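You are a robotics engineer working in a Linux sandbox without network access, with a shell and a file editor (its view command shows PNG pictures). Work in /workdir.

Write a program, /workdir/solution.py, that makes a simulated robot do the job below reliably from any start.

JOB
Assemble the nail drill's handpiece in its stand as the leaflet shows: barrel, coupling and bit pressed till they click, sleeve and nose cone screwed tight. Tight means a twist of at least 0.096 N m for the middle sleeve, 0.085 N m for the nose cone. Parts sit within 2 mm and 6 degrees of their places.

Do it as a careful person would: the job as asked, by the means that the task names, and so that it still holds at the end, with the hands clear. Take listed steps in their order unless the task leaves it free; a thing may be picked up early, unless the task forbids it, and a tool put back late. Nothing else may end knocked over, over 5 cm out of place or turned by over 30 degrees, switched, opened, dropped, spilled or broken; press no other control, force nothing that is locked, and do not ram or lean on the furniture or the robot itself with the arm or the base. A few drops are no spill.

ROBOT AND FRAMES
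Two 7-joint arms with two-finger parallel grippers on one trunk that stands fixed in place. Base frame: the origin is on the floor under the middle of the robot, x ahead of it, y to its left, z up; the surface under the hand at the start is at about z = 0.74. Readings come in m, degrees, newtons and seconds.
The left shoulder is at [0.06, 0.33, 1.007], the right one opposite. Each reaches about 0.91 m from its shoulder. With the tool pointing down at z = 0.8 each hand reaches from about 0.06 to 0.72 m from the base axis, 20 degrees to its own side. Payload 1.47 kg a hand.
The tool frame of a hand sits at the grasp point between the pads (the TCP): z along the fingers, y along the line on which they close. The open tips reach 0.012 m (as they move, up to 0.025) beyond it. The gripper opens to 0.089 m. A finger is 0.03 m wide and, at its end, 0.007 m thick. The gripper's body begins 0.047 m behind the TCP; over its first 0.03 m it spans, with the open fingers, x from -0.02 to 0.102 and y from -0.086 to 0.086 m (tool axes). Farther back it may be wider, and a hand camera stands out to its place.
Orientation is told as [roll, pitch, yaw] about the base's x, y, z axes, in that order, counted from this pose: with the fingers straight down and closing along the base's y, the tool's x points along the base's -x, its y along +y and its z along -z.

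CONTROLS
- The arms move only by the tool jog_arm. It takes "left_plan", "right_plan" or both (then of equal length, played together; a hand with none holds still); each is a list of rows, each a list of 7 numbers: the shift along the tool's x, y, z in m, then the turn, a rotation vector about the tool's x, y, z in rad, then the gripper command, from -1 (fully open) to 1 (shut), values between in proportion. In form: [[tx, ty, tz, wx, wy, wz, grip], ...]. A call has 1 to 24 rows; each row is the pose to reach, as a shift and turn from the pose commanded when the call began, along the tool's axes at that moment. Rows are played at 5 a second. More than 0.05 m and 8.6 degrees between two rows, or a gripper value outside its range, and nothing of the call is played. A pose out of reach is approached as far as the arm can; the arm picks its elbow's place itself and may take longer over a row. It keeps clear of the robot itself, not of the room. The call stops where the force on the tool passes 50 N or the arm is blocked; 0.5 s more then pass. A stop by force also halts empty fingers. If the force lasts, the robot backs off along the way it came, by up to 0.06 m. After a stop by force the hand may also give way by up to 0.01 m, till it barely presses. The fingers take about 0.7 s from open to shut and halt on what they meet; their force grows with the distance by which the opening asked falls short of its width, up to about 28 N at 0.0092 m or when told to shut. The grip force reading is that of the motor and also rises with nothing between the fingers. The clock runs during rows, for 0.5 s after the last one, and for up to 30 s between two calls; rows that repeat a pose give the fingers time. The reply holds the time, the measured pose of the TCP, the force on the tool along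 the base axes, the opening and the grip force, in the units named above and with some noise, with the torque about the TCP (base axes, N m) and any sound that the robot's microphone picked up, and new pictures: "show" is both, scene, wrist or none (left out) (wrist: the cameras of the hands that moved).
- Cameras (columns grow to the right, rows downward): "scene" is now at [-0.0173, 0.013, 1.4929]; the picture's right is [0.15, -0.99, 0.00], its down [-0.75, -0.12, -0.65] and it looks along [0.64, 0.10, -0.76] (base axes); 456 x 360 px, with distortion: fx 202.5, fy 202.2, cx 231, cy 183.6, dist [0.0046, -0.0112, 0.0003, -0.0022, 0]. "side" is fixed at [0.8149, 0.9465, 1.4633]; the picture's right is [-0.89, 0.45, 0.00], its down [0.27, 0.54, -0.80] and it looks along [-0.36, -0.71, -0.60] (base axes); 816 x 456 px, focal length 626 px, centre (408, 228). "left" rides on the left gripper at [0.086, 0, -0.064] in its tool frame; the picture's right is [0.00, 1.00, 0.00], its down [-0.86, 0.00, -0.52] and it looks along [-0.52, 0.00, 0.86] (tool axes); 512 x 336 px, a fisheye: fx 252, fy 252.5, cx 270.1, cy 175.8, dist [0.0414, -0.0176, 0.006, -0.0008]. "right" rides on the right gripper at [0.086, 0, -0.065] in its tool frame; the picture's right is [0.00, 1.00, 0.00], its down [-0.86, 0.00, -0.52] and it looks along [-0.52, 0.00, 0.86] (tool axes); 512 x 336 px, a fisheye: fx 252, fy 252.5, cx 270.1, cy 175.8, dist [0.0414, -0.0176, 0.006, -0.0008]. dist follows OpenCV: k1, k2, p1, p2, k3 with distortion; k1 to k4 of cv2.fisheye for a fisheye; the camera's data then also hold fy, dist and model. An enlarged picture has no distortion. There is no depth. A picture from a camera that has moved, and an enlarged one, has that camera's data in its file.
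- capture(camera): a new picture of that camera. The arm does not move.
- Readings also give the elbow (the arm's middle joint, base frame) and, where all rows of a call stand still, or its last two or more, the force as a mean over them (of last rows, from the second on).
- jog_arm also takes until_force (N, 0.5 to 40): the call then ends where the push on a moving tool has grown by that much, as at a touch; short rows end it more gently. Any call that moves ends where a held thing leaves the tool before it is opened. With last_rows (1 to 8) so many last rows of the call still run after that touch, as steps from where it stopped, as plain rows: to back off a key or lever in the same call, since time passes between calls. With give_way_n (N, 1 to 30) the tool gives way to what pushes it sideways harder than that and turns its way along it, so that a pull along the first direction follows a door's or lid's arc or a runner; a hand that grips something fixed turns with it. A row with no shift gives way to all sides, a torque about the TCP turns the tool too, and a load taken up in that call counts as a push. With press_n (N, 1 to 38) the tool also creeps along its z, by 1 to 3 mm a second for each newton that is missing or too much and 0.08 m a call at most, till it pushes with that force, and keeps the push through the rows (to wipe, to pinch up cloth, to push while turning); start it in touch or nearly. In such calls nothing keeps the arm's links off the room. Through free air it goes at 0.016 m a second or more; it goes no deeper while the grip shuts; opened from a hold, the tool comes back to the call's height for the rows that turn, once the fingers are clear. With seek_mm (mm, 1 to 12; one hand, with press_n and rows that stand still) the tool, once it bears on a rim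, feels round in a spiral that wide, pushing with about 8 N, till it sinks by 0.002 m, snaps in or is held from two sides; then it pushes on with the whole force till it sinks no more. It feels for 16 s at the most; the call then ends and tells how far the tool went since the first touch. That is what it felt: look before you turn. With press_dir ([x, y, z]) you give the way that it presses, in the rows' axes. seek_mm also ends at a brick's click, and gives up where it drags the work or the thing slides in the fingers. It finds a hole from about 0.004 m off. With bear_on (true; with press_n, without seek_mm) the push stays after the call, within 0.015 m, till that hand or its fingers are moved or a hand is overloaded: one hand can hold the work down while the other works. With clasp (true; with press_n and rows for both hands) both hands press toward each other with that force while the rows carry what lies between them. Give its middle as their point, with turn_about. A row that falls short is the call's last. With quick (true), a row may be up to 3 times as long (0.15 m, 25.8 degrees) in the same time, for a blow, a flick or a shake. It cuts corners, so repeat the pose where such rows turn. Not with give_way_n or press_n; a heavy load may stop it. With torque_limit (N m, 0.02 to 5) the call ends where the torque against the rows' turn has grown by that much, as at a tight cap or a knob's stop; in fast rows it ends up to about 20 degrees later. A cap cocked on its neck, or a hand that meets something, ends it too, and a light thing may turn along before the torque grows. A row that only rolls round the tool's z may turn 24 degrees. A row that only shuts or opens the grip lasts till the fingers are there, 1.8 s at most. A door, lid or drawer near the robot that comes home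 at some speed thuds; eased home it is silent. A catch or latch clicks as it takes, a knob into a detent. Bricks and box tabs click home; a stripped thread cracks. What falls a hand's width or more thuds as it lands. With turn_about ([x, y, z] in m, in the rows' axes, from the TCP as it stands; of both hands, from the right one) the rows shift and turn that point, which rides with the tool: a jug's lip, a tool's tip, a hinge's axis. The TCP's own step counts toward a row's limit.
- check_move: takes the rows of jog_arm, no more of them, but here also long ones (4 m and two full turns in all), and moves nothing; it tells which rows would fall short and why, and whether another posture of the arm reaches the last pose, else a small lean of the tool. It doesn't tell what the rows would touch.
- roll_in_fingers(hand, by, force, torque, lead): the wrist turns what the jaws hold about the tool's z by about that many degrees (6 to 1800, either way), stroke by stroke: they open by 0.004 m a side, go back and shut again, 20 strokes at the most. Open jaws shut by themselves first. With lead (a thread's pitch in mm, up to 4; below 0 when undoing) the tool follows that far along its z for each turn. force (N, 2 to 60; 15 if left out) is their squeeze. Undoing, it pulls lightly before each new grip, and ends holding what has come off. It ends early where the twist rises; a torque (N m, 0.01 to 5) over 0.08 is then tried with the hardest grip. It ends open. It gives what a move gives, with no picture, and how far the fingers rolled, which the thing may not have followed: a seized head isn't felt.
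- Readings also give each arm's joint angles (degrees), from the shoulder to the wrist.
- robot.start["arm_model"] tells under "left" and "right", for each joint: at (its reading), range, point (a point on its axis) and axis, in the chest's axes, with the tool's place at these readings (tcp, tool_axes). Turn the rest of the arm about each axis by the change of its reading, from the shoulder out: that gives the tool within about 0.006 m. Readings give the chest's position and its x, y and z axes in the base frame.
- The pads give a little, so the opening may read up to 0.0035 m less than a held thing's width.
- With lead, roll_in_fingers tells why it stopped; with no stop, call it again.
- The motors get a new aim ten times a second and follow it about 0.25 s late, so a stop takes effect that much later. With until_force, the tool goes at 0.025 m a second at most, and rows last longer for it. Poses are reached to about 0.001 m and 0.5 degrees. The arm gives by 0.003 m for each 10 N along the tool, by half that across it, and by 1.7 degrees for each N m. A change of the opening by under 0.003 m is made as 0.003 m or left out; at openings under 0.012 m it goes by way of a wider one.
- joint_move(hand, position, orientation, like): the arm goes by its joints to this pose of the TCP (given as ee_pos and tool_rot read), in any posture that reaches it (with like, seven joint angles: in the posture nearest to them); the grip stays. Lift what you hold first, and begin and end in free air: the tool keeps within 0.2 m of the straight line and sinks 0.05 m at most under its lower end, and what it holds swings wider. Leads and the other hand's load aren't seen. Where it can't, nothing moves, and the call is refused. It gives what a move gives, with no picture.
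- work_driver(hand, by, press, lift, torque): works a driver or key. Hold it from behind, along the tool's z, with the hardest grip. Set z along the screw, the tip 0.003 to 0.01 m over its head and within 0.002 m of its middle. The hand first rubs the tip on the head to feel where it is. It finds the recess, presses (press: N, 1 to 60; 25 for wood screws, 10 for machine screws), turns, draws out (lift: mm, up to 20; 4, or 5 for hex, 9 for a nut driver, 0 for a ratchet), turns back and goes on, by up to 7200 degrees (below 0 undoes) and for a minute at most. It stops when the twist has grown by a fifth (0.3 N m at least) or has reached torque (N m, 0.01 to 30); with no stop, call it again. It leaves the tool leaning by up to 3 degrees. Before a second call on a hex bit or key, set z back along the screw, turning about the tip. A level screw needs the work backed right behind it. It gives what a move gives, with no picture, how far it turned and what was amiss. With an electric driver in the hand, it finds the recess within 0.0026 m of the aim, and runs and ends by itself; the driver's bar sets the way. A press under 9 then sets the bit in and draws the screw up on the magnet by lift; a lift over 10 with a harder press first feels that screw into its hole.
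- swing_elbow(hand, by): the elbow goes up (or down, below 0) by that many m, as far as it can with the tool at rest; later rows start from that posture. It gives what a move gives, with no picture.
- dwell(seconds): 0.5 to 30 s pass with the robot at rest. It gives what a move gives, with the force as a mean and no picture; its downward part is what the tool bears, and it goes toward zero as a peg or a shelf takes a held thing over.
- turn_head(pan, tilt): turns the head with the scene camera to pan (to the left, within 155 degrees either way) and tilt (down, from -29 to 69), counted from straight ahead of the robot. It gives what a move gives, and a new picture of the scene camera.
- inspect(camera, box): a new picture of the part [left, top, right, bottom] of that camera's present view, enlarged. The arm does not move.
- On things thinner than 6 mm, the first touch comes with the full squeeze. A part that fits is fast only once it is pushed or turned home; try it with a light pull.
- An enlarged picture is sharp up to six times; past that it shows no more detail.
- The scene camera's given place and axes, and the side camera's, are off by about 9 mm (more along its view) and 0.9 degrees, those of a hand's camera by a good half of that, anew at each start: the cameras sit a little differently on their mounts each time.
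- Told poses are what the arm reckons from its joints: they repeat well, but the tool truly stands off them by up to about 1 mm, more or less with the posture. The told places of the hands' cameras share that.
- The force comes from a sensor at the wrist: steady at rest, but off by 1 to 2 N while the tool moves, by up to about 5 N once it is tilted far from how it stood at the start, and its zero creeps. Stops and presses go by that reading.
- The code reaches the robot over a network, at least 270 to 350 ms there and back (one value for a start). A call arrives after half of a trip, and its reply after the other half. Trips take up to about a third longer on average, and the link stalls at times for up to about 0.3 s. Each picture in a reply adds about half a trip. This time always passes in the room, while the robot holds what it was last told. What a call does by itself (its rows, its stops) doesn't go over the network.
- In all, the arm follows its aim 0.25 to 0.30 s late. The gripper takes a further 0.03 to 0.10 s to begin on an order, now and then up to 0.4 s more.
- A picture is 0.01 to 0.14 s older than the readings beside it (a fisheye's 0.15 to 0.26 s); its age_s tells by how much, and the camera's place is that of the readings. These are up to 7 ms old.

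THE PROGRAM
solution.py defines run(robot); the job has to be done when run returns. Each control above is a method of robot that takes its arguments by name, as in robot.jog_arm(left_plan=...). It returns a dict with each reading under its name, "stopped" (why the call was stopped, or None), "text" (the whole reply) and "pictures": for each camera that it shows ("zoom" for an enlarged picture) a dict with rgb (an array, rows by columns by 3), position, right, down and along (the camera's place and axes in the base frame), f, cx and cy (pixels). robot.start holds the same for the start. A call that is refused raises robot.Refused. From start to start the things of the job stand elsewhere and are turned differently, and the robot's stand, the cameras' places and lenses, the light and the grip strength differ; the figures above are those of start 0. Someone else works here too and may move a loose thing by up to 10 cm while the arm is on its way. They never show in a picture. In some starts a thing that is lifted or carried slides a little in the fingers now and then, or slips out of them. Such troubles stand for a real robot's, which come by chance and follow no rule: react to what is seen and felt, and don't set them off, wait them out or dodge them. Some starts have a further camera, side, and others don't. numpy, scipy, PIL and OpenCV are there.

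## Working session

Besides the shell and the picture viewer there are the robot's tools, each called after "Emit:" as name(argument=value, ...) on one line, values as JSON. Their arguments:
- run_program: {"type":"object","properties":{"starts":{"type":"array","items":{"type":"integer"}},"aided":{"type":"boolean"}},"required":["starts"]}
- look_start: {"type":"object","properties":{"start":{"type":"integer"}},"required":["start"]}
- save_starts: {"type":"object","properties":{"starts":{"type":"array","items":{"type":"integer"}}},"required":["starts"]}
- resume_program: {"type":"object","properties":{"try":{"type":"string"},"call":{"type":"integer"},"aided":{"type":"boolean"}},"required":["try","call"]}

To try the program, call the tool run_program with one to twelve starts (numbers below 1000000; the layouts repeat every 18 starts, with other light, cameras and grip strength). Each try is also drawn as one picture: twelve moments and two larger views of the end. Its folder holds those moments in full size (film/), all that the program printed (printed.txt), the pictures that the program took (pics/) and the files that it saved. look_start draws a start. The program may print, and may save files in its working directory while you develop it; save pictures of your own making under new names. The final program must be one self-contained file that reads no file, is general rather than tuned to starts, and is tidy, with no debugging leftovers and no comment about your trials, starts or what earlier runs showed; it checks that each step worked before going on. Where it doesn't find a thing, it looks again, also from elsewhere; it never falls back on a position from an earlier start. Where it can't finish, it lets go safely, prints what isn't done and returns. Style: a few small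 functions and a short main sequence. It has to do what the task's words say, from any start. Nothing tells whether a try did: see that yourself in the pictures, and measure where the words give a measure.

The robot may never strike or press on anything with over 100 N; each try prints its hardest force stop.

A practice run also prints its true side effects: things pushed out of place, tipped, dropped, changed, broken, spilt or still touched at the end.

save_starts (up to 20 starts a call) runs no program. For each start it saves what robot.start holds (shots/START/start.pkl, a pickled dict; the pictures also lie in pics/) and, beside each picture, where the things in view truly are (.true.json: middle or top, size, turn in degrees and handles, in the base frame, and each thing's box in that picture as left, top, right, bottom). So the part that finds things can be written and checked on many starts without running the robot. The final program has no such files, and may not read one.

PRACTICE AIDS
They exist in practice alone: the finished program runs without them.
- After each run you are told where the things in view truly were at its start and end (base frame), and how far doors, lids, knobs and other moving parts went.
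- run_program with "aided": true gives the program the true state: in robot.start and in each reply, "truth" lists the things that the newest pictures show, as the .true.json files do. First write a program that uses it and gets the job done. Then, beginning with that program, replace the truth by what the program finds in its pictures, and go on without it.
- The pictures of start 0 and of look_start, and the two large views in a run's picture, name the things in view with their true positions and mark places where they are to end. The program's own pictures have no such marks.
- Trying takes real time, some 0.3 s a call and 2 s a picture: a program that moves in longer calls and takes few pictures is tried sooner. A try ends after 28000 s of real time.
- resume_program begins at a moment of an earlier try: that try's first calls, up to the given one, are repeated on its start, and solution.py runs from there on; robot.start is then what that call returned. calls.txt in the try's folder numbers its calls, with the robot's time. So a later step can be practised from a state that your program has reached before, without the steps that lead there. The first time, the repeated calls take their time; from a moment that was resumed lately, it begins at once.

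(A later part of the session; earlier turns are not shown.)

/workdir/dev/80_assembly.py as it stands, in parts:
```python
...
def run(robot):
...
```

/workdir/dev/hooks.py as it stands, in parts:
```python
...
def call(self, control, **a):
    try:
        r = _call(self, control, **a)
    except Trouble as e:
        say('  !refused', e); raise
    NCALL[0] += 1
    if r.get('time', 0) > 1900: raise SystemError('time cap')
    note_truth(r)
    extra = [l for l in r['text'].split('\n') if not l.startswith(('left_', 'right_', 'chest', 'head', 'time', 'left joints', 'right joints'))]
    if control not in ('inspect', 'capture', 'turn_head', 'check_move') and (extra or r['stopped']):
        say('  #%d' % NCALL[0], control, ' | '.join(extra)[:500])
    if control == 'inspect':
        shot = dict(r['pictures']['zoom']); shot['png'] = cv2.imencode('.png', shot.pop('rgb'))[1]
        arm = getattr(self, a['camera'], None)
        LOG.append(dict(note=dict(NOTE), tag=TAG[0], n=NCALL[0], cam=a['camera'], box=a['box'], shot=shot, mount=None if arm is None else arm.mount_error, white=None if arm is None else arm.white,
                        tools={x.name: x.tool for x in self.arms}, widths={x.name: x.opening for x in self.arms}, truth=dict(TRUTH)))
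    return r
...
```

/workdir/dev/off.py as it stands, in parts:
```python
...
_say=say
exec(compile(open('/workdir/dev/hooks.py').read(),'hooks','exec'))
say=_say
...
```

Emit:
run_program(starts=[2,4,5,6,7,8,9,10], aided=true)

```text
start 2: the program ran to its end; ended at 1513 s after 629 calls; force stops 1, the hardest at 50 N; side effects: none; picture: runs/022_start2/film.png
truly, at the start (base frame, m): handpiece stand middle [0.602, 0.0, 0.772], turned -90.0 degrees; drill motor middle [0.619, 0.225, 0.783], turned -112.0 degrees; ball bearing middle [0.642, -0.1, 0.76], turned -90.0 degrees; chuck spindle middle [0.642, -0.165, 0.777], turned -90.0 degrees; lock ring middle [0.508, -0.165, 0.758], turned 18.0 degrees; handpiece barrel middle [0.631, 0.323, 0.753], turned -16.0 degrees; shaft coupling middle [0.705, 0.022, 0.749], turned 15.0 degrees; middle sleeve middle [0.71, 0.077, 0.753], turned 11.0 degrees; nose cone middle [0.51, -0.017, 0.763], turned 140.0 degrees; handpiece lesson board middle [0.592, 0.0, 0.755], turned -90.0 degrees
truly, at the end (base frame, m): handpiece stand middle [0.602, 0.0, 0.772], turned -90.0 degrees; drill motor middle [0.602, 0.0, 0.813], turned -151.0 degrees; ball bearing middle [0.602, -0.001, 0.886], turned -75.0 degrees; chuck spindle middle [0.602, -0.001, 0.88], turned -94.0 degrees; lock ring middle [0.602, -0.001, 0.868], turned -81.0 degrees; handpiece barrel middle [0.602, 0.0, 0.797], turned 104.0 degrees; shaft coupling middle [0.602, 0.0, 0.848], turned 59.0 degrees; middle sleeve middle [0.602, 0.0, 0.852], turned 22.0 degrees; nose cone middle [0.602, 0.0, 0.892], turned 143.0 degrees; carbide barrel bit middle [0.601, -0.001, 0.915], turned -59.0 degrees; pink t-shirt middle [0.699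, -0.417, 0.784], its own corners (two of the hem, then the upper outer ends) [[0.605, -0.425, 0.743], [0.709, -0.399, 0.742], [0.618, -0.546, 0.752], [0.63, -0.358, 0.741]], the middle of its top edge [0.809, -0.449, 0.745], 12% lying open
Trouble: no way was found to take the coupling.
The handpiece is assembled.

start 4: the program ran to its end; ended at 1902 s after 781 calls; force stops 0; side effects: none; picture: runs/022_start4/film.png
truly, at the start (base frame, m): handpiece stand middle [0.63, -0.005, 0.772], turned -14.0 degrees; drill motor middle [0.673, 0.331, 0.774], turned 31.0 degrees; ball bearing middle [0.642, -0.1, 0.76], turned -90.0 degrees; chuck spindle middle [0.642, -0.165, 0.777], turned -90.0 degrees; lock ring middle [0.62, -0.29, 0.754], turned 91.0 degrees; handpiece barrel middle [0.668, 0.277, 0.762], turned -139.0 degrees; shaft coupling middle [0.706, 0.19, 0.746], turned -162.0 degrees; middle sleeve middle [0.601, 0.224, 0.762], turned 150.0 degrees; nose cone middle [0.505, 0.035, 0.763], turned -122.0 degrees; carbide barrel bit middle [0.556, -0.2, 0.769], turned -90.0 degrees; handpiece lesson board middle [0.592, 0.0, 0.755], turned -90.0 degrees
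truly, at the end (base frame, m): handpiece stand middle [0.63, -0.005, 0.772], turned -14.0 degrees; drill motor middle [0.63, -0.005, 0.813], turned 13.0 degrees; ball bearing middle [0.642, -0.1, 0.76], turned -90.0 degrees; chuck spindle middle [0.642, -0.165, 0.777], turned -90.0 degrees; lock ring middle [0.62, -0.29, 0.754], turned 91.0 degrees; handpiece barrel middle [0.63, -0.005, 0.797], turned 111.0 degrees; shaft coupling middle [0.627, -0.001, 0.849], turned 96.0 degrees; middle sleeve middle [0.601, 0.224, 0.762], turned 150.0 degrees; nose cone middle [0.505, 0.035, 0.763], turned -122.0 degrees; carbide barrel bit middle [0.556, -0.2, 0.769], turned -90.0 degrees; handpiece lesson board middle [0.592, 0.0, 0.755], turned -90.0 degrees; leaflet middle [0.864, -0.055, 0.873], turned -94.0 degrees; pink t-shirt middle [0.699, -0.417, 0.784], its own corners (two of the hem, then the upper outer ends) [[0.605, -0.425, 0.743], [0.709, -0.399, 0.742], [0.618, -0.546, 0.752], [0.63, -0.358, 0.741]], the middle of its top edge [0.809, -0.449, 0.745], 12% lying open
truly, parts that move: red desk lamp lower arm turns from -35 (shut) to 35 (open) degrees: 0 at the start, 0 to 0 on the way, 0 at the end; red desk lamp swivel turns from -150 (shut) to 150 (open) degrees: -0 at the start, -0 to -0 on the way, -0 at the end; television remote next button slides from 0 (shut) to 2 (open) mm: -0 at the start, -0 to -0 on the way, -0 at the end
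Trouble: the coupling is not on the stack.
Trouble: the coupling could not be fetched.
Trouble: the coupling could not be fetched.
Trouble: the coupling could not be fetched.

start 5: the program ran to its end; ended at 1902 s after 986 calls; force stops 0; side effects: drill coupling is still touched; picture: runs/022_start5/film.png
truly, at the start (base frame, m): handpiece stand middle [0.618, 0.033, 0.772], turned 17.0 degrees; drill motor middle [0.548, 0.19, 0.783], turned 145.0 degrees; ball bearing middle [0.643, -0.099, 0.76], turned -89.0 degrees; chuck spindle middle [0.643, -0.164, 0.777], turned -90.0 degrees; lock ring middle [0.639, -0.276, 0.758], turned 98.0 degrees; handpiece barrel middle [0.79, 0.264, 0.753], turned -10.0 degrees; shaft coupling middle [0.588, -0.075, 0.755], turned 174.0 degrees; middle sleeve middle [0.679, 0.172, 0.763], turned -73.0 degrees; nose cone middle [0.572, -0.169, 0.763], turned 165.0 degrees; carbide barrel bit middle [0.559, -0.199, 0.769], turned -89.0 degrees; handpiece lesson board middle [0.592, 0.001, 0.755], turned -90.0 degrees; pink t-shirt middle [0.699, -0.417, 0.784], its own corners (two of the hem, then the upper outer ends) [[0.605, -0.425, 0.743], [0.709, -0.399, 0.742], [0.618, -0.546, 0.752], [0.63, -0.358, 0.741]], the middle of its top edge [0.809, -0.449, 0.745], 12% lying open; leaflet middle [0.849, 0.012, 0.873], turned -90.0 degrees
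truly, at the end (base frame, m): handpiece stand middle [0.603, 0.023, 0.772], turned 14.0 degrees; drill motor middle [0.603, 0.023, 0.814], turned 70.0 degrees; ball bearing middle [0.621, -0.11, 0.76], turned -90.0 degrees; chuck spindle middle [0.618, -0.175, 0.777], turned -93.0 degrees; lock ring middle [0.611, -0.286, 0.758], turned 95.0 degrees; handpiece barrel middle [0.603, 0.023, 0.797], turned 134.0 degrees; shaft coupling middle [0.46, -0.381, 0.951], turned 84.0 degrees; middle sleeve middle [0.671, 0.16, 0.763], turned -76.0 degrees; nose cone middle [0.547, -0.177, 0.763], turned 162.0 degrees; carbide barrel bit middle [0.53, -0.207, 0.769], turned -107.0 degrees; pink t-shirt middle [0.699, -0.417, 0.784], its own corners (two of the hem, then the upper outer ends) [[0.605, -0.425, 0.743], [0.709, -0.399, 0.742], [0.618, -0.546, 0.752], [0.63, -0.358, 0.741]], the middle of its top edge [0.809, -0.449, 0.745], 12% lying open; handpiece lesson board middle [0.576, -0.008, 0.755], turned -93.0 degrees
Trouble: the coupling is not where it was.
Trouble: the coupling does not go in.
Trouble: the coupling does not go in.
Trouble: the motor is not where it was.

start 6: the program ran to its end; ended at 1647 s after 669 calls; force stops 0; side effects: none; picture: runs/022_start6/film.png
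truly, at the start (base frame, m): handpiece stand middle [0.602, 0.1, 0.772], turned -90.0 degrees; drill motor middle [0.685, 0.341, 0.783], turned -26.0 degrees; ball bearing middle [0.642, 0.0, 0.76], turned -90.0 degrees; chuck spindle middle [0.642, -0.065, 0.777], turned -90.0 degrees; lock ring middle [0.509, 0.005, 0.758], turned -91.0 degrees; handpiece barrel middle [0.597, 0.369, 0.762], turned 13.0 degrees; shaft coupling middle [0.715, 0.08, 0.746], turned 26.0 degrees; middle sleeve middle [0.716, 0.167, 0.754], turned 14.0 degrees; nose cone middle [0.726, -0.145, 0.751], turned -40.0 degrees; carbide barrel bit middle [0.556, -0.1, 0.769], turned -90.0 degrees; handpiece lesson board middle [0.592, 0.1, 0.755], turned -90.0 degrees
truly, at the end (base frame, m): handpiece stand middle [0.602, 0.1, 0.772], turned -90.0 degrees; drill motor middle [0.602, 0.1, 0.813], turned -79.0 degrees; ball bearing middle [0.602, 0.1, 0.886], turned -118.0 degrees; chuck spindle middle [0.602, 0.1, 0.88], turned -105.0 degrees; lock ring middle [0.603, 0.1, 0.868], turned -154.0 degrees; handpiece barrel middle [0.602, 0.1, 0.797], turned 120.0 degrees; shaft coupling middle [0.602, 0.1, 0.848], turned 126.0 degrees; middle sleeve middle [0.602, 0.1, 0.852], turned 70.0 degrees; nose cone middle [0.602, 0.1, 0.892], turned 124.0 degrees; carbide barrel bit middle [0.602, 0.1, 0.915], turned -83.0 degrees; pink t-shirt middle [0.699, -0.317, 0.784], its own corners (two of the hem, then the upper outer ends) [[0.605, -0.325, 0.743], [0.709, -0.299, 0.742], [0.618, -0.446, 0.752], [0.63, -0.258, 0.741]], the middle of its top edge [0.809, -0.349, 0.745], 12% lying open
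The handpiece is assembled.

start 7: the program ran to its end; ended at 1726 s after 761 calls; force stops 0; side effects: none; picture: runs/022_start7/film.png
truly, at the start (base frame, m): handpiece stand middle [0.602, 0.05, 0.772], turned -90.0 degrees; drill motor middle [0.542, 0.307, 0.783], turned 3.0 degrees; ball bearing middle [0.642, -0.05, 0.76], turned -90.0 degrees; chuck spindle middle [0.642, -0.115, 0.777], turned -90.0 degrees; lock ring middle [0.535, -0.12, 0.758], turned 6.0 degrees; handpiece barrel middle [0.658, 0.351, 0.753], turned 13.0 degrees; shaft coupling middle [0.707, 0.149, 0.746], turned -95.0 degrees; middle sleeve middle [0.618, 0.241, 0.763], turned -86.0 degrees; nose cone middle [0.577, 0.19, 0.763], turned -147.0 degrees; carbide barrel bit middle [0.556, -0.15, 0.769], turned -90.0 degrees; handpiece lesson board middle [0.592, 0.05, 0.755], turned -90.0 degrees; pink t-shirt middle [0.699, -0.367, 0.784], its own corners (two of the hem, then the upper outer ends) [[0.605, -0.375, 0.743], [0.709, -0.349, 0.742], [0.618, -0.496, 0.752], [0.63, -0.308, 0.741]], the middle of its top edge [0.809, -0.399, 0.745], 12% lying open
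truly, at the end (base frame, m): handpiece stand middle [0.601, 0.05, 0.772], turned -90.0 degrees; drill motor middle [0.602, 0.051, 0.813], turned -144.0 degrees; ball bearing middle [0.602, 0.05, 0.886], turned -67.0 degrees; chuck spindle middle [0.602, 0.05, 0.879], turned -67.0 degrees; lock ring middle [0.602, 0.05, 0.868], turned 6.0 degrees; handpiece barrel middle [0.602, 0.05, 0.797], turned 157.0 degrees; shaft coupling middle [0.602, 0.051, 0.848], turned 116.0 degrees; middle sleeve middle [0.602, 0.05, 0.852], turned 173.0 degrees; nose cone middle [0.602, 0.05, 0.892], turned -131.0 degrees; carbide barrel bit middle [0.602, 0.05, 0.914], turned -59.0 degrees; pink t-shirt middle [0.699, -0.367, 0.784], its own corners (two of the hem, then the upper outer ends) [[0.605, -0.375, 0.743], [0.709, -0.349, 0.742], [0.618, -0.496, 0.752], [0.63, -0.308, 0.741]], the middle of its top edge [0.809, -0.399, 0.745], 12% lying open
Trouble: the right hand cannot get there.
Trouble: the right hand cannot get there.
The handpiece is assembled.

start 8: the program ran to its end; ended at 1940 s after 1115 calls; force stops 1, the hardest at 50 N; side effects: none; picture: runs/022_start8/film.png
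truly, at the start (base frame, m): handpiece stand middle [0.652, 0.05, 0.772], turned -90.0 degrees; drill motor middle [0.769, 0.372, 0.774], turned -132.0 degrees; ball bearing middle [0.692, -0.05, 0.76], turned -90.0 degrees; chuck spindle middle [0.692, -0.115, 0.777], turned -90.0 degrees; lock ring middle [0.591, -0.098, 0.758], turned 143.0 degrees; handpiece barrel middle [0.637, 0.328, 0.762], turned -111.0 degrees; shaft coupling middle [0.649, -0.055, 0.755], turned -65.0 degrees; middle sleeve middle [0.649, 0.17, 0.763], turned -39.0 degrees; nose cone middle [0.608, -0.043, 0.763], turned 113.0 degrees; carbide barrel bit middle [0.606, -0.15, 0.769], turned -90.0 degrees
truly, at the end (base frame, m): handpiece stand middle [0.652, 0.05, 0.772], turned -90.0 degrees; drill motor middle [0.652, 0.05, 0.814], turned -126.0 degrees; ball bearing middle [0.651, 0.05, 0.886], turned 137.0 degrees; chuck spindle middle [0.651, 0.05, 0.88], turned -67.0 degrees; lock ring middle [0.652, 0.05, 0.868], turned 165.0 degrees; handpiece barrel middle [0.652, 0.05, 0.797], turned -11.0 degrees; shaft coupling middle [0.651, 0.05, 0.848], turned 84.0 degrees; middle sleeve middle [0.651, 0.05, 0.852], turned 113.0 degrees; nose cone middle [0.651, 0.05, 0.893], turned -58.0 degrees; carbide barrel bit middle [0.606, -0.15, 0.769], turned -90.0 degrees; handpiece lesson board middle [0.642, 0.05, 0.755], turned -90.0 degrees; leaflet middle [0.882, 0.064, 0.873], turned -83.0 degrees; pink t-shirt middle [0.749, -0.367, 0.784], its own corners (two of the hem, then the upper outer ends) [[0.655, -0.375, 0.743], [0.759, -0.349, 0.742], [0.668, -0.496, 0.752], [0.68, -0.308, 0.741]], the middle of its top edge [0.859, -0.399, 0.745], 12% lying open
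Trouble: the left hand cannot get there.
Trouble: the barrel could not be fetched.
Trouble: the left hand cannot get there.
Trouble: the barrel could not be fetched.
Trouble: the barrel could not be fetched.
Trouble: the motor was not made out from above.
Trouble: the motor was not made out from above.
Trouble: the motor was not made out from above.
Trouble: the right hand cannot get there.

start 9: the program ran to its end; ended at 1902 s after 780 calls; force stops 0; side effects: none; picture: runs/022_start9/film.png
truly, at the start (base frame, m): handpiece stand middle [0.608, 0.002, 0.772], turned -89.0 degrees; drill motor middle [0.613, 0.349, 0.774], turned -151.0 degrees; ball bearing middle [0.649, -0.098, 0.76], turned -89.0 degrees; chuck spindle middle [0.649, -0.163, 0.777], turned -89.0 degrees; lock ring middle [0.52, -0.095, 0.758], turned -14.0 degrees; handpiece barrel middle [0.54, 0.2, 0.762], turned 96.0 degrees; shaft coupling middle [0.622, 0.139, 0.755], turned -138.0 degrees; middle sleeve middle [0.683, 0.168, 0.763], turned -79.0 degrees; nose cone middle [0.533, -0.178, 0.763], turned -166.0 degrees; carbide barrel bit middle [0.564, -0.199, 0.769], turned -89.0 degrees; handpiece lesson board middle [0.598, 0.002, 0.755], turned -89.0 degrees; pink t-shirt middle [0.699, -0.417, 0.784], its own corners (two of the hem, then the upper outer ends) [[0.605, -0.425, 0.743], [0.709, -0.399, 0.742], [0.618, -0.546, 0.752], [0.63, -0.358, 0.741]], the middle of its top edge [0.809, -0.449, 0.745], 12% lying open
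truly, at the end (base frame, m): handpiece stand middle [0.608, 0.001, 0.772], turned -90.0 degrees; drill motor middle [0.607, 0.001, 0.813], turned 127.0 degrees; ball bearing middle [0.608, 0.001, 0.886], turned -66.0 degrees; chuck spindle middle [0.608, 0.002, 0.88], turned -52.0 degrees; lock ring middle [0.608, 0.002, 0.868], turned -15.0 degrees; handpiece barrel middle [0.608, 0.001, 0.797], turned -135.0 degrees; shaft coupling middle [0.607, 0.001, 0.848], turned 81.0 degrees; middle sleeve middle [0.608, 0.001, 0.852], turned 94.0 degrees; nose cone middle [0.608, 0.002, 0.892], turned 78.0 degrees; carbide barrel bit middle [0.539, -0.195, 0.752], turned -77.0 degrees; pink t-shirt middle [0.699, -0.417, 0.784], its own corners (two of the hem, then the upper outer ends) [[0.605, -0.425, 0.743], [0.709, -0.399, 0.742], [0.618, -0.546, 0.752], [0.63, -0.358, 0.741]], the middle of its top edge [0.809, -0.449, 0.745], 12% lying open
Trouble: the right hand cannot get there.
Trouble: no way was found to take the bit.
Trouble: the bit is not where it was.

start 10: the program ran to its end; ended at 1770 s after 754 calls; force stops 0; side effects: none; picture: runs/022_start10/film.png
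truly, at the start (base frame, m): handpiece stand middle [0.602, 0.0, 0.772], turned -90.0 degrees; drill motor middle [0.603, 0.226, 0.783], turned 144.0 degrees; ball bearing middle [0.642, -0.1, 0.76], turned -90.0 degrees; chuck spindle middle [0.642, -0.165, 0.777], turned -90.0 degrees; lock ring middle [0.687, -0.237, 0.758], turned -131.0 degrees; handpiece barrel middle [0.705, 0.356, 0.753], turned -100.0 degrees; shaft coupling middle [0.706, 0.204, 0.746], turned -74.0 degrees; middle sleeve middle [0.611, 0.136, 0.763], turned -103.0 degrees; nose cone middle [0.66, -0.31, 0.752], turned -3.0 degrees; carbide barrel bit middle [0.556, -0.2, 0.769], turned -90.0 degrees; handpiece lesson board middle [0.592, 0.0, 0.755], turned -90.0 degrees; leaflet middle [0.85, 0.084, 0.873], turned -94.0 degrees
truly, at the end (base frame, m): handpiece stand middle [0.602, 0.001, 0.772], turned -90.0 degrees; drill motor middle [0.602, 0.0, 0.814], turned 119.0 degrees; ball bearing middle [0.603, 0.001, 0.887], turned -81.0 degrees; chuck spindle middle [0.603, 0.0, 0.88], turned -116.0 degrees; lock ring middle [0.603, 0.0, 0.868], turned -94.0 degrees; handpiece barrel middle [0.602, 0.0, 0.797], turned 165.0 degrees; shaft coupling middle [0.603, 0.0, 0.848], turned 111.0 degrees; middle sleeve middle [0.603, 0.0, 0.852], turned -175.0 degrees; nose cone middle [0.603, 0.0, 0.892], turned 44.0 degrees; carbide barrel bit middle [0.603, 0.0, 0.914], turned 170.0 degrees; pink t-shirt middle [0.699, -0.417, 0.784], its own corners (two of the hem, then the upper outer ends) [[0.605, -0.425, 0.743], [0.709, -0.399, 0.742], [0.618, -0.546, 0.752], [0.63, -0.358, 0.741]], the middle of its top edge [0.809, -0.449, 0.745], 12% lying open
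Trouble: the left hand cannot get there.
Trouble: the bearing is not home.
Trouble: the bearing is not home.
The handpiece is assembled.
```

```bash
cd /workdir && cat > dev/v.sh <<'E'
#!/bin/bash
# v.sh run.start from to [extra-exclude]
D=runs/$(printf %03d ${1%.*})_start${1#*.}
sed -n "/$2/,/${3:-XXXX}/p" $D/out.txt | grep -v "calib\|survey\|register\|    press\|truth stand\|  plan \|changed by as much\|hardest press of base, trunk or arm so far: [0-9]* N\( | stops so far: [0-9]*\)\?$${4:+\|$4}" | sed -E 's/([0-9]\.[0-9]{3})[0-9]+/\1/g; s/([0-9]{2}\.[0-9])[0-9]+/\1/g; s/, / /g; s/^ *[0-9]+ +//' | cut -c1-${W:-120}
E
chmod +x dev/v.sh; sed -i 's/\$\${4:+/$\\|ZZZ${4:+/' dev/v.sh; for s in 2 4 6 7 8 9 10; do echo "=== $s"; dev/v.sh 22.$s "done motor" "done coupling" "examine\|found\|last look\|at grasp\|closed\|lifted\|poised" | head -24 | cut -c1-95; done
```

```text
=== 2
== checkpoint 215 done motor t 504.8
truth coupling [0.705 0.022 0.749] yaw 15.0 tilt 0 [0.74 0.758]
#216 joint_move stops so far: 1 the hardest at 50 N
#217 joint_move stops so far: 1 the hardest at 50 N
#218 joint_move stops so far: 1 the hardest at 50 N
#219 jog_arm stops so far: 1 the hardest at 50 N
#221 jog_arm stops so far: 1 the hardest at 50 N
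#222 joint_move stops so far: 1 the hardest at 50 N
#224 joint_move stops so far: 1 the hardest at 50 N
#226 jog_arm stops so far: 1 the hardest at 50 N
#227 joint_move stops so far: 1 the hardest at 50 N
#228 jog_arm stops so far: 1 the hardest at 50 N
grasp left 0.021 [[-0.0 -0.0 -1.0] [-0.0 0.0 0.034]] direct
#230 joint_move stops so far: 1 the hardest at 50 N
#231 joint_move stops so far: 1 the hardest at 50 N
#232 jog_arm stops so far: 1 the hardest at 50 N
#234 jog_arm stops so far: 1 the hardest at 50 N
#235 jog_arm stops so far: 1 the hardest at 50 N
#236 jog_arm stops so far: 1 the hardest at 50 N
#237 jog_arm stops so far: 1 the hardest at 50 N
#238 jog_arm stops so far: 1 the hardest at 50 N
#239 jog_arm stops so far: 1 the hardest at 50 N
#240 joint_move stops so far: 1 the hardest at 50 N
#241 jog_arm stops so far: 1 the hardest at 50 N
=== 4
== checkpoint 210 done motor t 485.8
grasp left 0.021 [[-0.02 -1.0 0.0] [0.0 0.022 0.022]] direct
held [-0.443 1.156 -0.205] tilt 1.495 score [0.38 0.38 0.38 0.38] off [0.547 2.522]
lowered to [0.979 -0.878 89.9] [0.4 0.3 -2.0]
truth coupling [0.63 -0.005 0.851] yaw 105.0 tilt 178 [0.842 0.86]
lowered to [0.783 -0.274 89.6] [0.1 0.8 -1.5]
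truth coupling [0.63 -0.005 0.851] yaw 105.0 tilt 178 [0.841 0.86]
measured [-0.287 0.979 86.4] tilt 0.887 0.122
truth coupling [0.627 -0.001 0.849] yaw 96.0 tilt 131 [0.837 0.861]
measured [-1.513 -0.082 95.9] tilt 1.669 0.225
truth coupling [0.627 -0.001 0.849] yaw 96.0 tilt 131 [0.837 0.861]
measured [-0.142 0.962 90.8] tilt 1.021 0.137
truth coupling [0.627 -0.001 0.849] yaw 96.0 tilt 131 [0.837 0.861]
TROUBLE the coupling is not on the stack
truth coupling [0.627 -0.001 0.849] yaw 96.0 tilt 131 [0.837 0.861]
TROUBLE the coupling could not be fetched
truth coupling [0.627 -0.001 0.849] yaw 96.0 tilt 131 [0.837 0.861]
TROUBLE the coupling could not be fetched
truth coupling [0.627 -0.001 0.849] yaw 96.0 tilt 131 [0.837 0.861]
TROUBLE the coupling could not be fetched
truth coupling [0.627 -0.001 0.849] yaw 96.0 tilt 131 [0.837 0.861]
Traceback (most recent call last):
  File "solution.py" line 1555 in run
    _run(robot)
=== 6
== checkpoint 234 done motor t 574.6
grasp left 0.021 [[-0.671 -0.742 0.0] [0.015 0.017 0.021]] staged
put down [-0.001 -0.422 0.226] [-0.5 0.5 4.7]
grasp left 0.021 [[-0.017 1.0 0.0] [0.0 -0.022 0.021]] direct
held [-0.627 1.286 0.887] tilt 1.114 score [0.4 0.4 0.4 0.4] off [-0.415 1.133]
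lowered to [0.806 -0.257 93.7] [3.5 -1.5 3.2]
truth coupling [0.602 0.1 0.855] yaw 131.0 tilt 1 [0.846 0.864]
wiggled to [0.373 -0.031 93.6] [3.5 -1.5 5.9]
truth coupling [0.602 0.101 0.855] yaw 131.0 tilt 1 [0.846 0.864]
lowered to [0.709 -0.390 91.5] [3.6 -1.8 2.8]
truth coupling [0.602 0.1 0.853] yaw 131.0 tilt 0 [0.844 0.862]
held [-0.723 0.240 0.296] tilt 1.676 score [0.37 0.37 0.37 0.36] off [-0.014 -0.149]
checked 91.8
truth coupling [0.602 0.101 0.853] yaw 131.0 tilt 1 [0.844 0.862]
measured [-0.372 1.168 91.6] tilt 0.308 0.52
truth coupling [0.602 0.101 0.853] yaw 131.0 tilt 1 [0.844 0.862]
over left [0.631 0.224 0.032] 0.502 -35.3
#321 jog_arm heard: snap
measured [-0.136 -0.772 86.4] tilt 2.221 0.477
truth coupling [0.602 0.101 0.848] yaw 131.0 tilt 1 [0.839 0.857]
== checkpoint 326 done coupling t 759.0
=== 7
== checkpoint 288 done motor t 661.5
grasp left 0.016 [[-0.023 -0.985 -0.174] [0.001 0.022 0.019]] direct
held [0.942 0.756 -0.976] tilt 0.376 score [0.42 0.42 0.42 0.42] off [-0.122 -0.153]
lowered to [0.308 0.191 92.9] [0.7 0.5 1.2]
truth coupling [0.602 0.05 0.855] yaw 120.0 tilt 1 [0.846 0.864]
lowered to [0.658 -0.086 92.0] [1.4 0.3 0.3]
truth coupling [0.602 0.05 0.854] yaw 120.0 tilt 1 [0.845 0.863]
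held [-0.308 -0.21 0.939] tilt 0.558 score [0.55 0.55 0.55 0.55] off [0.350 -0.296]
checked 92.9
truth coupling [0.601 0.05 0.854] yaw 120.0 tilt 1 [0.845 0.863]
measured [0.594 -1.303 92.9] tilt 0.927 0.704
truth coupling [0.601 0.05 0.854] yaw 120.0 tilt 1 [0.845 0.863]
over left [-0.533 -0.432 0.217] 0.422 -2.1
#349 jog_arm heard: snap
measured [-0.167 -0.541 86.5] tilt 2.244 0.504
truth coupling [0.601 0.05 0.848] yaw 120.0 tilt 1 [0.839 0.857]
== checkpoint 354 done coupling t 780.4
=== 8
== checkpoint 383 done motor t 984.0
grasp left 0.021 [[-0.96 0.28 0.0] [0.022 -0.006 0.016]] direct
#384 joint_move stops so far: 1 the hardest at 50 N
#385 joint_move stops so far: 1 the hardest at 50 N
#386 jog_arm stops so far: 1 the hardest at 50 N
#387 joint_move stops so far: 1 the hardest at 50 N
#388 joint_move stops so far: 1 the hardest at 50 N
#389 jog_arm stops so far: 1 the hardest at 50 N
#390 jog_arm stops so far: 1 the hardest at 50 N
#392 jog_arm stops so far: 1 the hardest at 50 N
#393 jog_arm stops so far: 1 the hardest at 50 N
#394 jog_arm stops so far: 1 the hardest at 50 N
#395 jog_arm stops so far: 1 the hardest at 50 N
#396 jog_arm stops so far: 1 the hardest at 50 N
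#397 jog_arm stops so far: 1 the hardest at 50 N
#398 joint_move stops so far: 1 the hardest at 50 N
#399 joint_move stops so far: 1 the hardest at 50 N
#400 jog_arm stops so far: 1 the hardest at 50 N
#401 joint_move stops so far: 1 the hardest at 50 N
#402 joint_move stops so far: 1 the hardest at 50 N
#404 jog_arm stops so far: 1 the hardest at 50 N
#405 joint_move stops so far: 1 the hardest at 50 N
#406 joint_move stops so far: 1 the hardest at 50 N
#407 joint_move stops so far: 1 the hardest at 50 N
=== 9
== checkpoint 213 done motor t 505.7
grasp left 0.021 [[-0.017 1.0 0.0] [0.0 -0.022 0.021]] direct
held [-0.256 1.488 -0.332] tilt 1.728 score [0.36 0.36 0.36 0.36] off [-0.324 0.462]
lowered to [0.403 -0.217 93.7] [2.3 -3.9 8.6]
truth coupling [0.608 0.001 0.855] yaw 90.0 tilt 1 [0.846 0.864]
wiggled to [-0.068 -0.119 93.5] [2.3 -3.6 11.6]
truth coupling [0.607 0.001 0.855] yaw 90.0 tilt 2 [0.846 0.864]
lowered to [0.448 -0.354 91.3] [3.0 -3.9 8.9]
truth coupling [0.608 0.001 0.852] yaw 90.0 tilt 1 [0.843 0.862]
held [0.052 0.370 0.057] tilt 1.050 score [0.34 0.34 0.34 0.34] off [0.501 0.016]
checked 91.4
truth coupling [0.607 0.001 0.853] yaw 90.0 tilt 2 [0.843 0.862]
measured [-0.230 1.208 91.3] tilt 1.837 0.529
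truth coupling [0.607 0.001 0.853] yaw 90.0 tilt 2 [0.843 0.862]
over left [-0.484 -0.637 0.731] 0.326 -28.5
#274 jog_arm heard: snap
measured [-0.559 -2.379 85.8] tilt 1.692 0.554
truth coupling [0.607 0.002 0.848] yaw 90.0 tilt 2 [0.839 0.857]
== checkpoint 279 done coupling t 633.1
=== 10
== checkpoint 223 done motor t 547.8
grasp left 0.016 [[-0.27 -0.963 0.0] [0.006 0.022 0.024]] direct
held [1.122 0.268 -0.214] tilt 0.558 score [0.46 0.46 0.46 0.46] off [1.541 0.058]
lowered to [0.185 -0.258 92.9] [1.2 -0.4 -0.1]
truth coupling [0.602 0.0 0.854] yaw 116.0 tilt 1 [0.845 0.863]
lowered to [0.403 -0.254 91.4] [0.9 -0.2 0.3]
truth coupling [0.602 0.0 0.853] yaw 116.0 tilt 0 [0.844 0.861]
held [-0.363 0.196 0.208] tilt 0.856 score [0.46 0.46 0.46 0.46] off [0.039 -0.058]
checked 91.7
truth coupling [0.601 0.001 0.853] yaw 116.0 tilt 1 [0.844 0.862]
measured [-0.235 1.032 91.5] tilt 0.519 0.597
truth coupling [0.601 0.001 0.853] yaw 116.0 tilt 1 [0.844 0.862]
over right [-0.601 0.178 -0.251] 0.449 2.1
#283 jog_arm heard: snap
measured [-0.094 0.158 86.6] tilt 1.903 0.554
truth coupling [0.602 0.0 0.848] yaw 116.0 tilt 1 [0.839 0.857]
== checkpoint 288 done coupling t 669.4
```

```bash
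cd /workdir && sed -i 's/grep -v "calib/grep -v "\\(jog_arm\\|joint_move\\) stops so far: [0-9]*,\\? the hardest at [0-9]* N$\\|calib/' dev/v.sh && python3 - <<'E'
s=open('/workdir/dev/hooks.py').read()
s=s.replace("'time', 'left joints', 'right joints'))]","'time', 'left joints', 'right joints', 'stops so far', 'hardest press'))]")
open('/workdir/dev/hooks.py','w').write(s)
E
grep "found coupling" runs/022_start4/out.txt; dev/v.sh 22.5 "done motor" "XX" "examine\|found\|at grasp\|closed\|lifted\|poised" | grep -v "^truth" | cut -c1-90 | head -75; grep "truth coupling" runs/022_start5/out.txt | awk '{print $6,$10}' | tr '\n' ' ' | cut -c1-600
```

```text
 279     #85 found coupling 0.42 alt 0.17 flip 0.38 err 0.4 tilt 87/90 [0.706, 0.19, 0.746] [0.96, 0.29, 0.04]
1527     #501 found coupling 0.12 alt 0.09 flip 0.11 err 157.9 tilt 89/131 [0.506, -0.003, 0.748] [-0.01, 1.0, 0.01]
== checkpoint 219 done motor t 524.9
grasp left 0.021 [[-0.023 0.985 -0.174] [0.001 -0.022 0.02]] direct
last look 0.013 [-0.974 -0.729 -0.014] 0.398
TROUBLE the coupling is not where it was
grasp right 0.021 [[-0.02 1.0 0.0] [0.0 -0.022 0.021]] direct
last look 0.726 [0.328 -0.045 -0.696] 0.077
held [-0.187 0.349 -1.189] tilt 1.554 score [0.43 0.43 0.43 0.43] off [1.054 0.038]
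lowered to [0.241 0.367 93.7] [1.9 2.2 0.3]
wiggled to [-0.479 -0.314 93.6] [1.8 2.2 4.2]
lowered to [0.148 0.836 92.6] [2.2 1.7 2.3]
held [0.387 0.058 1.186] tilt 1.592 score [0.45 0.45 0.45 0.45] off [-0.33 0.242]
checked 93.6
held [-0.297 -0.423 0.060] tilt 0.886 score [0.53 0.53 0.53 0.53] off [-0.209 -0.605]
lowered to [0.333 0.242 94.1] [1.9 2.1 0.3]
wiggled to [0.211 0.027 94.0] [1.6 2.4 3.8]
lowered to [1.093 1.021 93.7] [2.3 2.0 1.6]
held [-1.106 0.215 0.588] tilt 0.426 score [0.45 0.45 0.45 0.45] off [-0.931 0.391]
checked 94.8
held [0.219 -0.097 0.150] tilt 0.113 score [0.49 0.49 0.49 0.49] off [-1.142 -0.227]
lowered to [0.329 0.734 94.1] [1.7 1.6 0.7]
wiggled to [0.362 0.520 94.0] [1.3 1.3 3.4]
lowered to [0.369 0.434 93.3] [1.6 1.5 1.9]
held [0.010 -0.185 0.380] tilt 0.645 score [0.51 0.51 0.51 0.51] off [0.025 0.148]
checked 93.7
held [0.159 0.304 0.179] tilt 0.640 score [0.39 0.39 0.39 0.39] off [-0.272 -0.094]
lowered to [0.352 1.223 94.3] [1.8 1.5 0.3]
wiggled to [-0.107 1.134 93.9] [1.3 0.9 4.7]
lowered to [0.508 1.062 93.0] [2.4 1.7 1.6]
held [0.137 -0.162 0.283] tilt 0.994 score [0.42 0.42 0.42 0.42] off [-0.160 0.469]
checked 93.6
held [0.099 -0.255 -0.032] tilt 0.295 score [0.44 0.44 0.44 0.44] off [0.181 0.187]
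lowered to [0.726 0.782 93.8] [1.6 1.6 0.1]
wiggled to [0.494 1.091 93.7] [1.6 1.0 4.0]
lowered to [0.619 1.010 93.0] [2.2 1.5 1.6]
held [-0.365 -0.183 0.609] tilt 1.670 score [0.45 0.45 0.45 0.45] off [-0.341 0.416]
checked 93.7
held [0.132 0.205 0.089] tilt 0.791 score [0.4 0.4 0.4 0.4] off [0.045 0.463]
lowered to [1.173 0.826 94.1] [1.5 1.3 0.6]
wiggled to [0.595 0.936 94.0] [1.5 1.2 3.1]
lowered to [0.838 0.439 92.9] [2.9 2.3 1.0]
held [-0.648 0.396 0.470] tilt 1.453 score [0.4 0.4 0.4 0.4] off [-0.589 0.396]
checked 93.9
held [0.086 0.294 0.673] tilt 0.759 score [0.43 0.44 0.44 0.44] off [-1.117 0.452]
lowered to [0.345 0.279 93.4] [1.7 2.2 0.1]
wiggled to [0.659 -0.009 93.3] [1.2 1.7 4.3]
lowered to [0.958 0.232 92.4] [1.6 1.9 1.9]
held [0.275 0.791 1.211] tilt 1.009 score [0.49 0.49 0.49 0.49] off [-0.002 0.112]
checked 93.8
held [0.258 0.616 -0.320] tilt 1.131 score [0.49 0.49 0.49 0.49] off [-0.272 0.381]
lowered to [0.236 0.113 93.6] [2.0 2.0 0.3]
wiggled to [0.153 -0.051 93.5] [1.9 2.4 3.4]
lowered to [1.024 0.629 93.2] [2.0 1.4 2.1]
held [-0.108 0.224 0.308] tilt 1.234 score [0.43 0.43 0.43 0.43] off [0.116 -0.001]
checked 94.9
TROUBLE the coupling does not go in
put down [-0.065 0.276 -0.633] [0.1 -0.3 1.7]
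grasp right 0.021 [[0.034 0.999 0.0] [-0.001 -0.022 0.021]] direct
last look 0.695 [0.700 -0.456 -0.707] 0.222
held [-0.892 -0.995 0.125] tilt 0.915 score [0.38 0.38 0.39 0.38] off [-0.657 -0.337]
lowered to [0.826 0.261 94.4] [1.6 1.9 0.5]
wiggled to [0.710 0.215 94.1] [1.5 1.5 3.1]
lowered to [1.174 0.701 93.3] [1.2 1.5 2.1]
held [-0.214 0.483 0.512] tilt 0.687 score [0.44 0.44 0.44 0.44] off [0.120 0.321]
checked 93.9
held [0.097 0.110 -0.011] tilt 1.415 score [0.51 0.51 0.52 0.52] off [0.102 -0.222]
lowered to [-0.167 0.481 94.3] [1.4 2.1 0.6]
wiggled to [-0.754 0.551 94.1] [1.9 1.7 3.8]
lowered to [-0.110 1.224 92.9] [1.7 2.0 1.8]
held [0.280 0.065 0.609] tilt 0.278 score [0.42 0.42 0.42 0.42] off [-0.131 0.315]
checked 94.7
held [0.047 -0.517 -0.230] tilt 0.657 score [0.5 0.49 0.49 0.48] off [-0.501 -0.337]
lowered to [0.471 0.717 94.5] [1.7 2.1 0.2]
wiggled to [-0.445 0.853 94.0] [2.0 1.4 3.2]
lowered to [0.264 1.010 93.0] [1.6 2.0 1.6]
held [0.319 -0.134 0.271] tilt 0.167 score [0.47 0.46 0.46 0.47] off [-0.129 0.304]
0.755] 89 0.856] 2 0.855] 2 0.854] 2 0.855] 2 0.855] 1 0.855] 1 0.854] 1 0.856] 1 0.855] 1 0.855] 1 0.854] 1 0.855] 1 0.855] 2 0.855] 1 0.854] 1 0.855] 1 0.855] 1 0.855] 1 0.854] 1 0.855] 1 0.855] 1 0.855] 2 0.854] 1 0.855] 2 0.855] 1 0.855] 1 0.854] 1 0.855] 1 0.855] 1 0.855] 1 0.854] 1 0.856] 1 0.864] 2 0.855] 1 0.855] 1 0.854] 1 0.855] 1 0.855] 1 0.855] 1 0.854] 1 0.856] 2 0.855] 1 0.855] 1 0.854] 0 0.856] 1 0.855] 0 0.855] 0 0.854] 0 0.855] 0 0.856] 0 0.855] 1 0.854] 0 0.855] 1 0.855] 0 0.855] 0 0.854] 0 0.855] 1 0.855] 2 0.855] 1 0.854] 1 0.855] 2 0.855] 1 0.855] 1 0.854] 1 0.855] 1 0.864
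```

```bash
cd /workdir && ls && wc -l dev/*.py && cat full.sh res.sh dev/v.sh && ls runs | tail -30
```

```text
__pycache__
dev
full.sh
mk.sh
old
out.sh
pics
res.sh
runs
shots
solution.py
start0
summ.py
    88 dev/10_geom.py
   273 dev/20_arm.py
   163 dev/30_vision.py
   132 dev/40_parts.py
   160 dev/45_scene.py
   170 dev/50_seeing.py
   110 dev/60_grasp.py
    93 dev/70_handling.py
   256 dev/80_assembly.py
    62 dev/base.py
    21 dev/e1.py
    29 dev/e2.py
    28 dev/e3.py
    27 dev/e4.py
    48 dev/e5.py
    33 dev/e6.py
    34 dev/e7.py
    13 dev/e8.py
    13 dev/fake.py
   104 dev/hooks.py
     9 dev/main.py
    89 dev/off.py
    11 dev/sheet.py
    70 dev/x.py
  2036 total
#!/bin/bash
./mk.sh dev/[1-8][0-9]_*.py dev/hooks.py dev/main.py; python3 -m py_compile solution.py
#!/bin/bash
# res.sh run start checkpoint expfile
D=runs/$(printf %03d $1)_start$2; echo "STATE = '$(cat $D/cp_$(printf %03d $3)_*)'" > /tmp/state.py
cat dev/[1-8][0-9]_*.py dev/hooks.py /tmp/state.py "${@:4}" > solution.py; basename $D
#!/bin/bash
# v.sh run.start from to [extra-exclude]
D=runs/$(printf %03d ${1%.*})_start${1#*.}
sed -n "/$2/,/${3:-XXXX}/p" $D/out.txt | grep -v "\(jog_arm\|joint_move\) stops so far: [0-9]*,\? the hardest at [0-9]* N$\|calib\|survey\|register\|    press\|truth stand\|  plan \|changed by as much\|hardest press of base, trunk or arm so far: [0-9]* N\( | stops so far: [0-9]*\)\?$\|ZZZ${4:+\|$4}" | sed -E 's/([0-9]\.[0-9]{3})[0-9]+/\1/g; s/([0-9]{2}\.[0-9])[0-9]+/\1/g; s/, / /g; s/^ *[0-9]+ +//' | cut -c1-${W:-120}
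015_start9
016_start1
016_start3
017_start0
017_start10
017_start11
017_start12
017_start13
017_start2
017_start4
017_start5
017_start6
017_start7
017_start8
017_start9
018_start0
018_start2
018_start4
018_start5
019_start5
020_start5
021_start5
022_start10
022_start2
022_start4
022_start5
022_start6
022_start7
022_start8
022_start9
```

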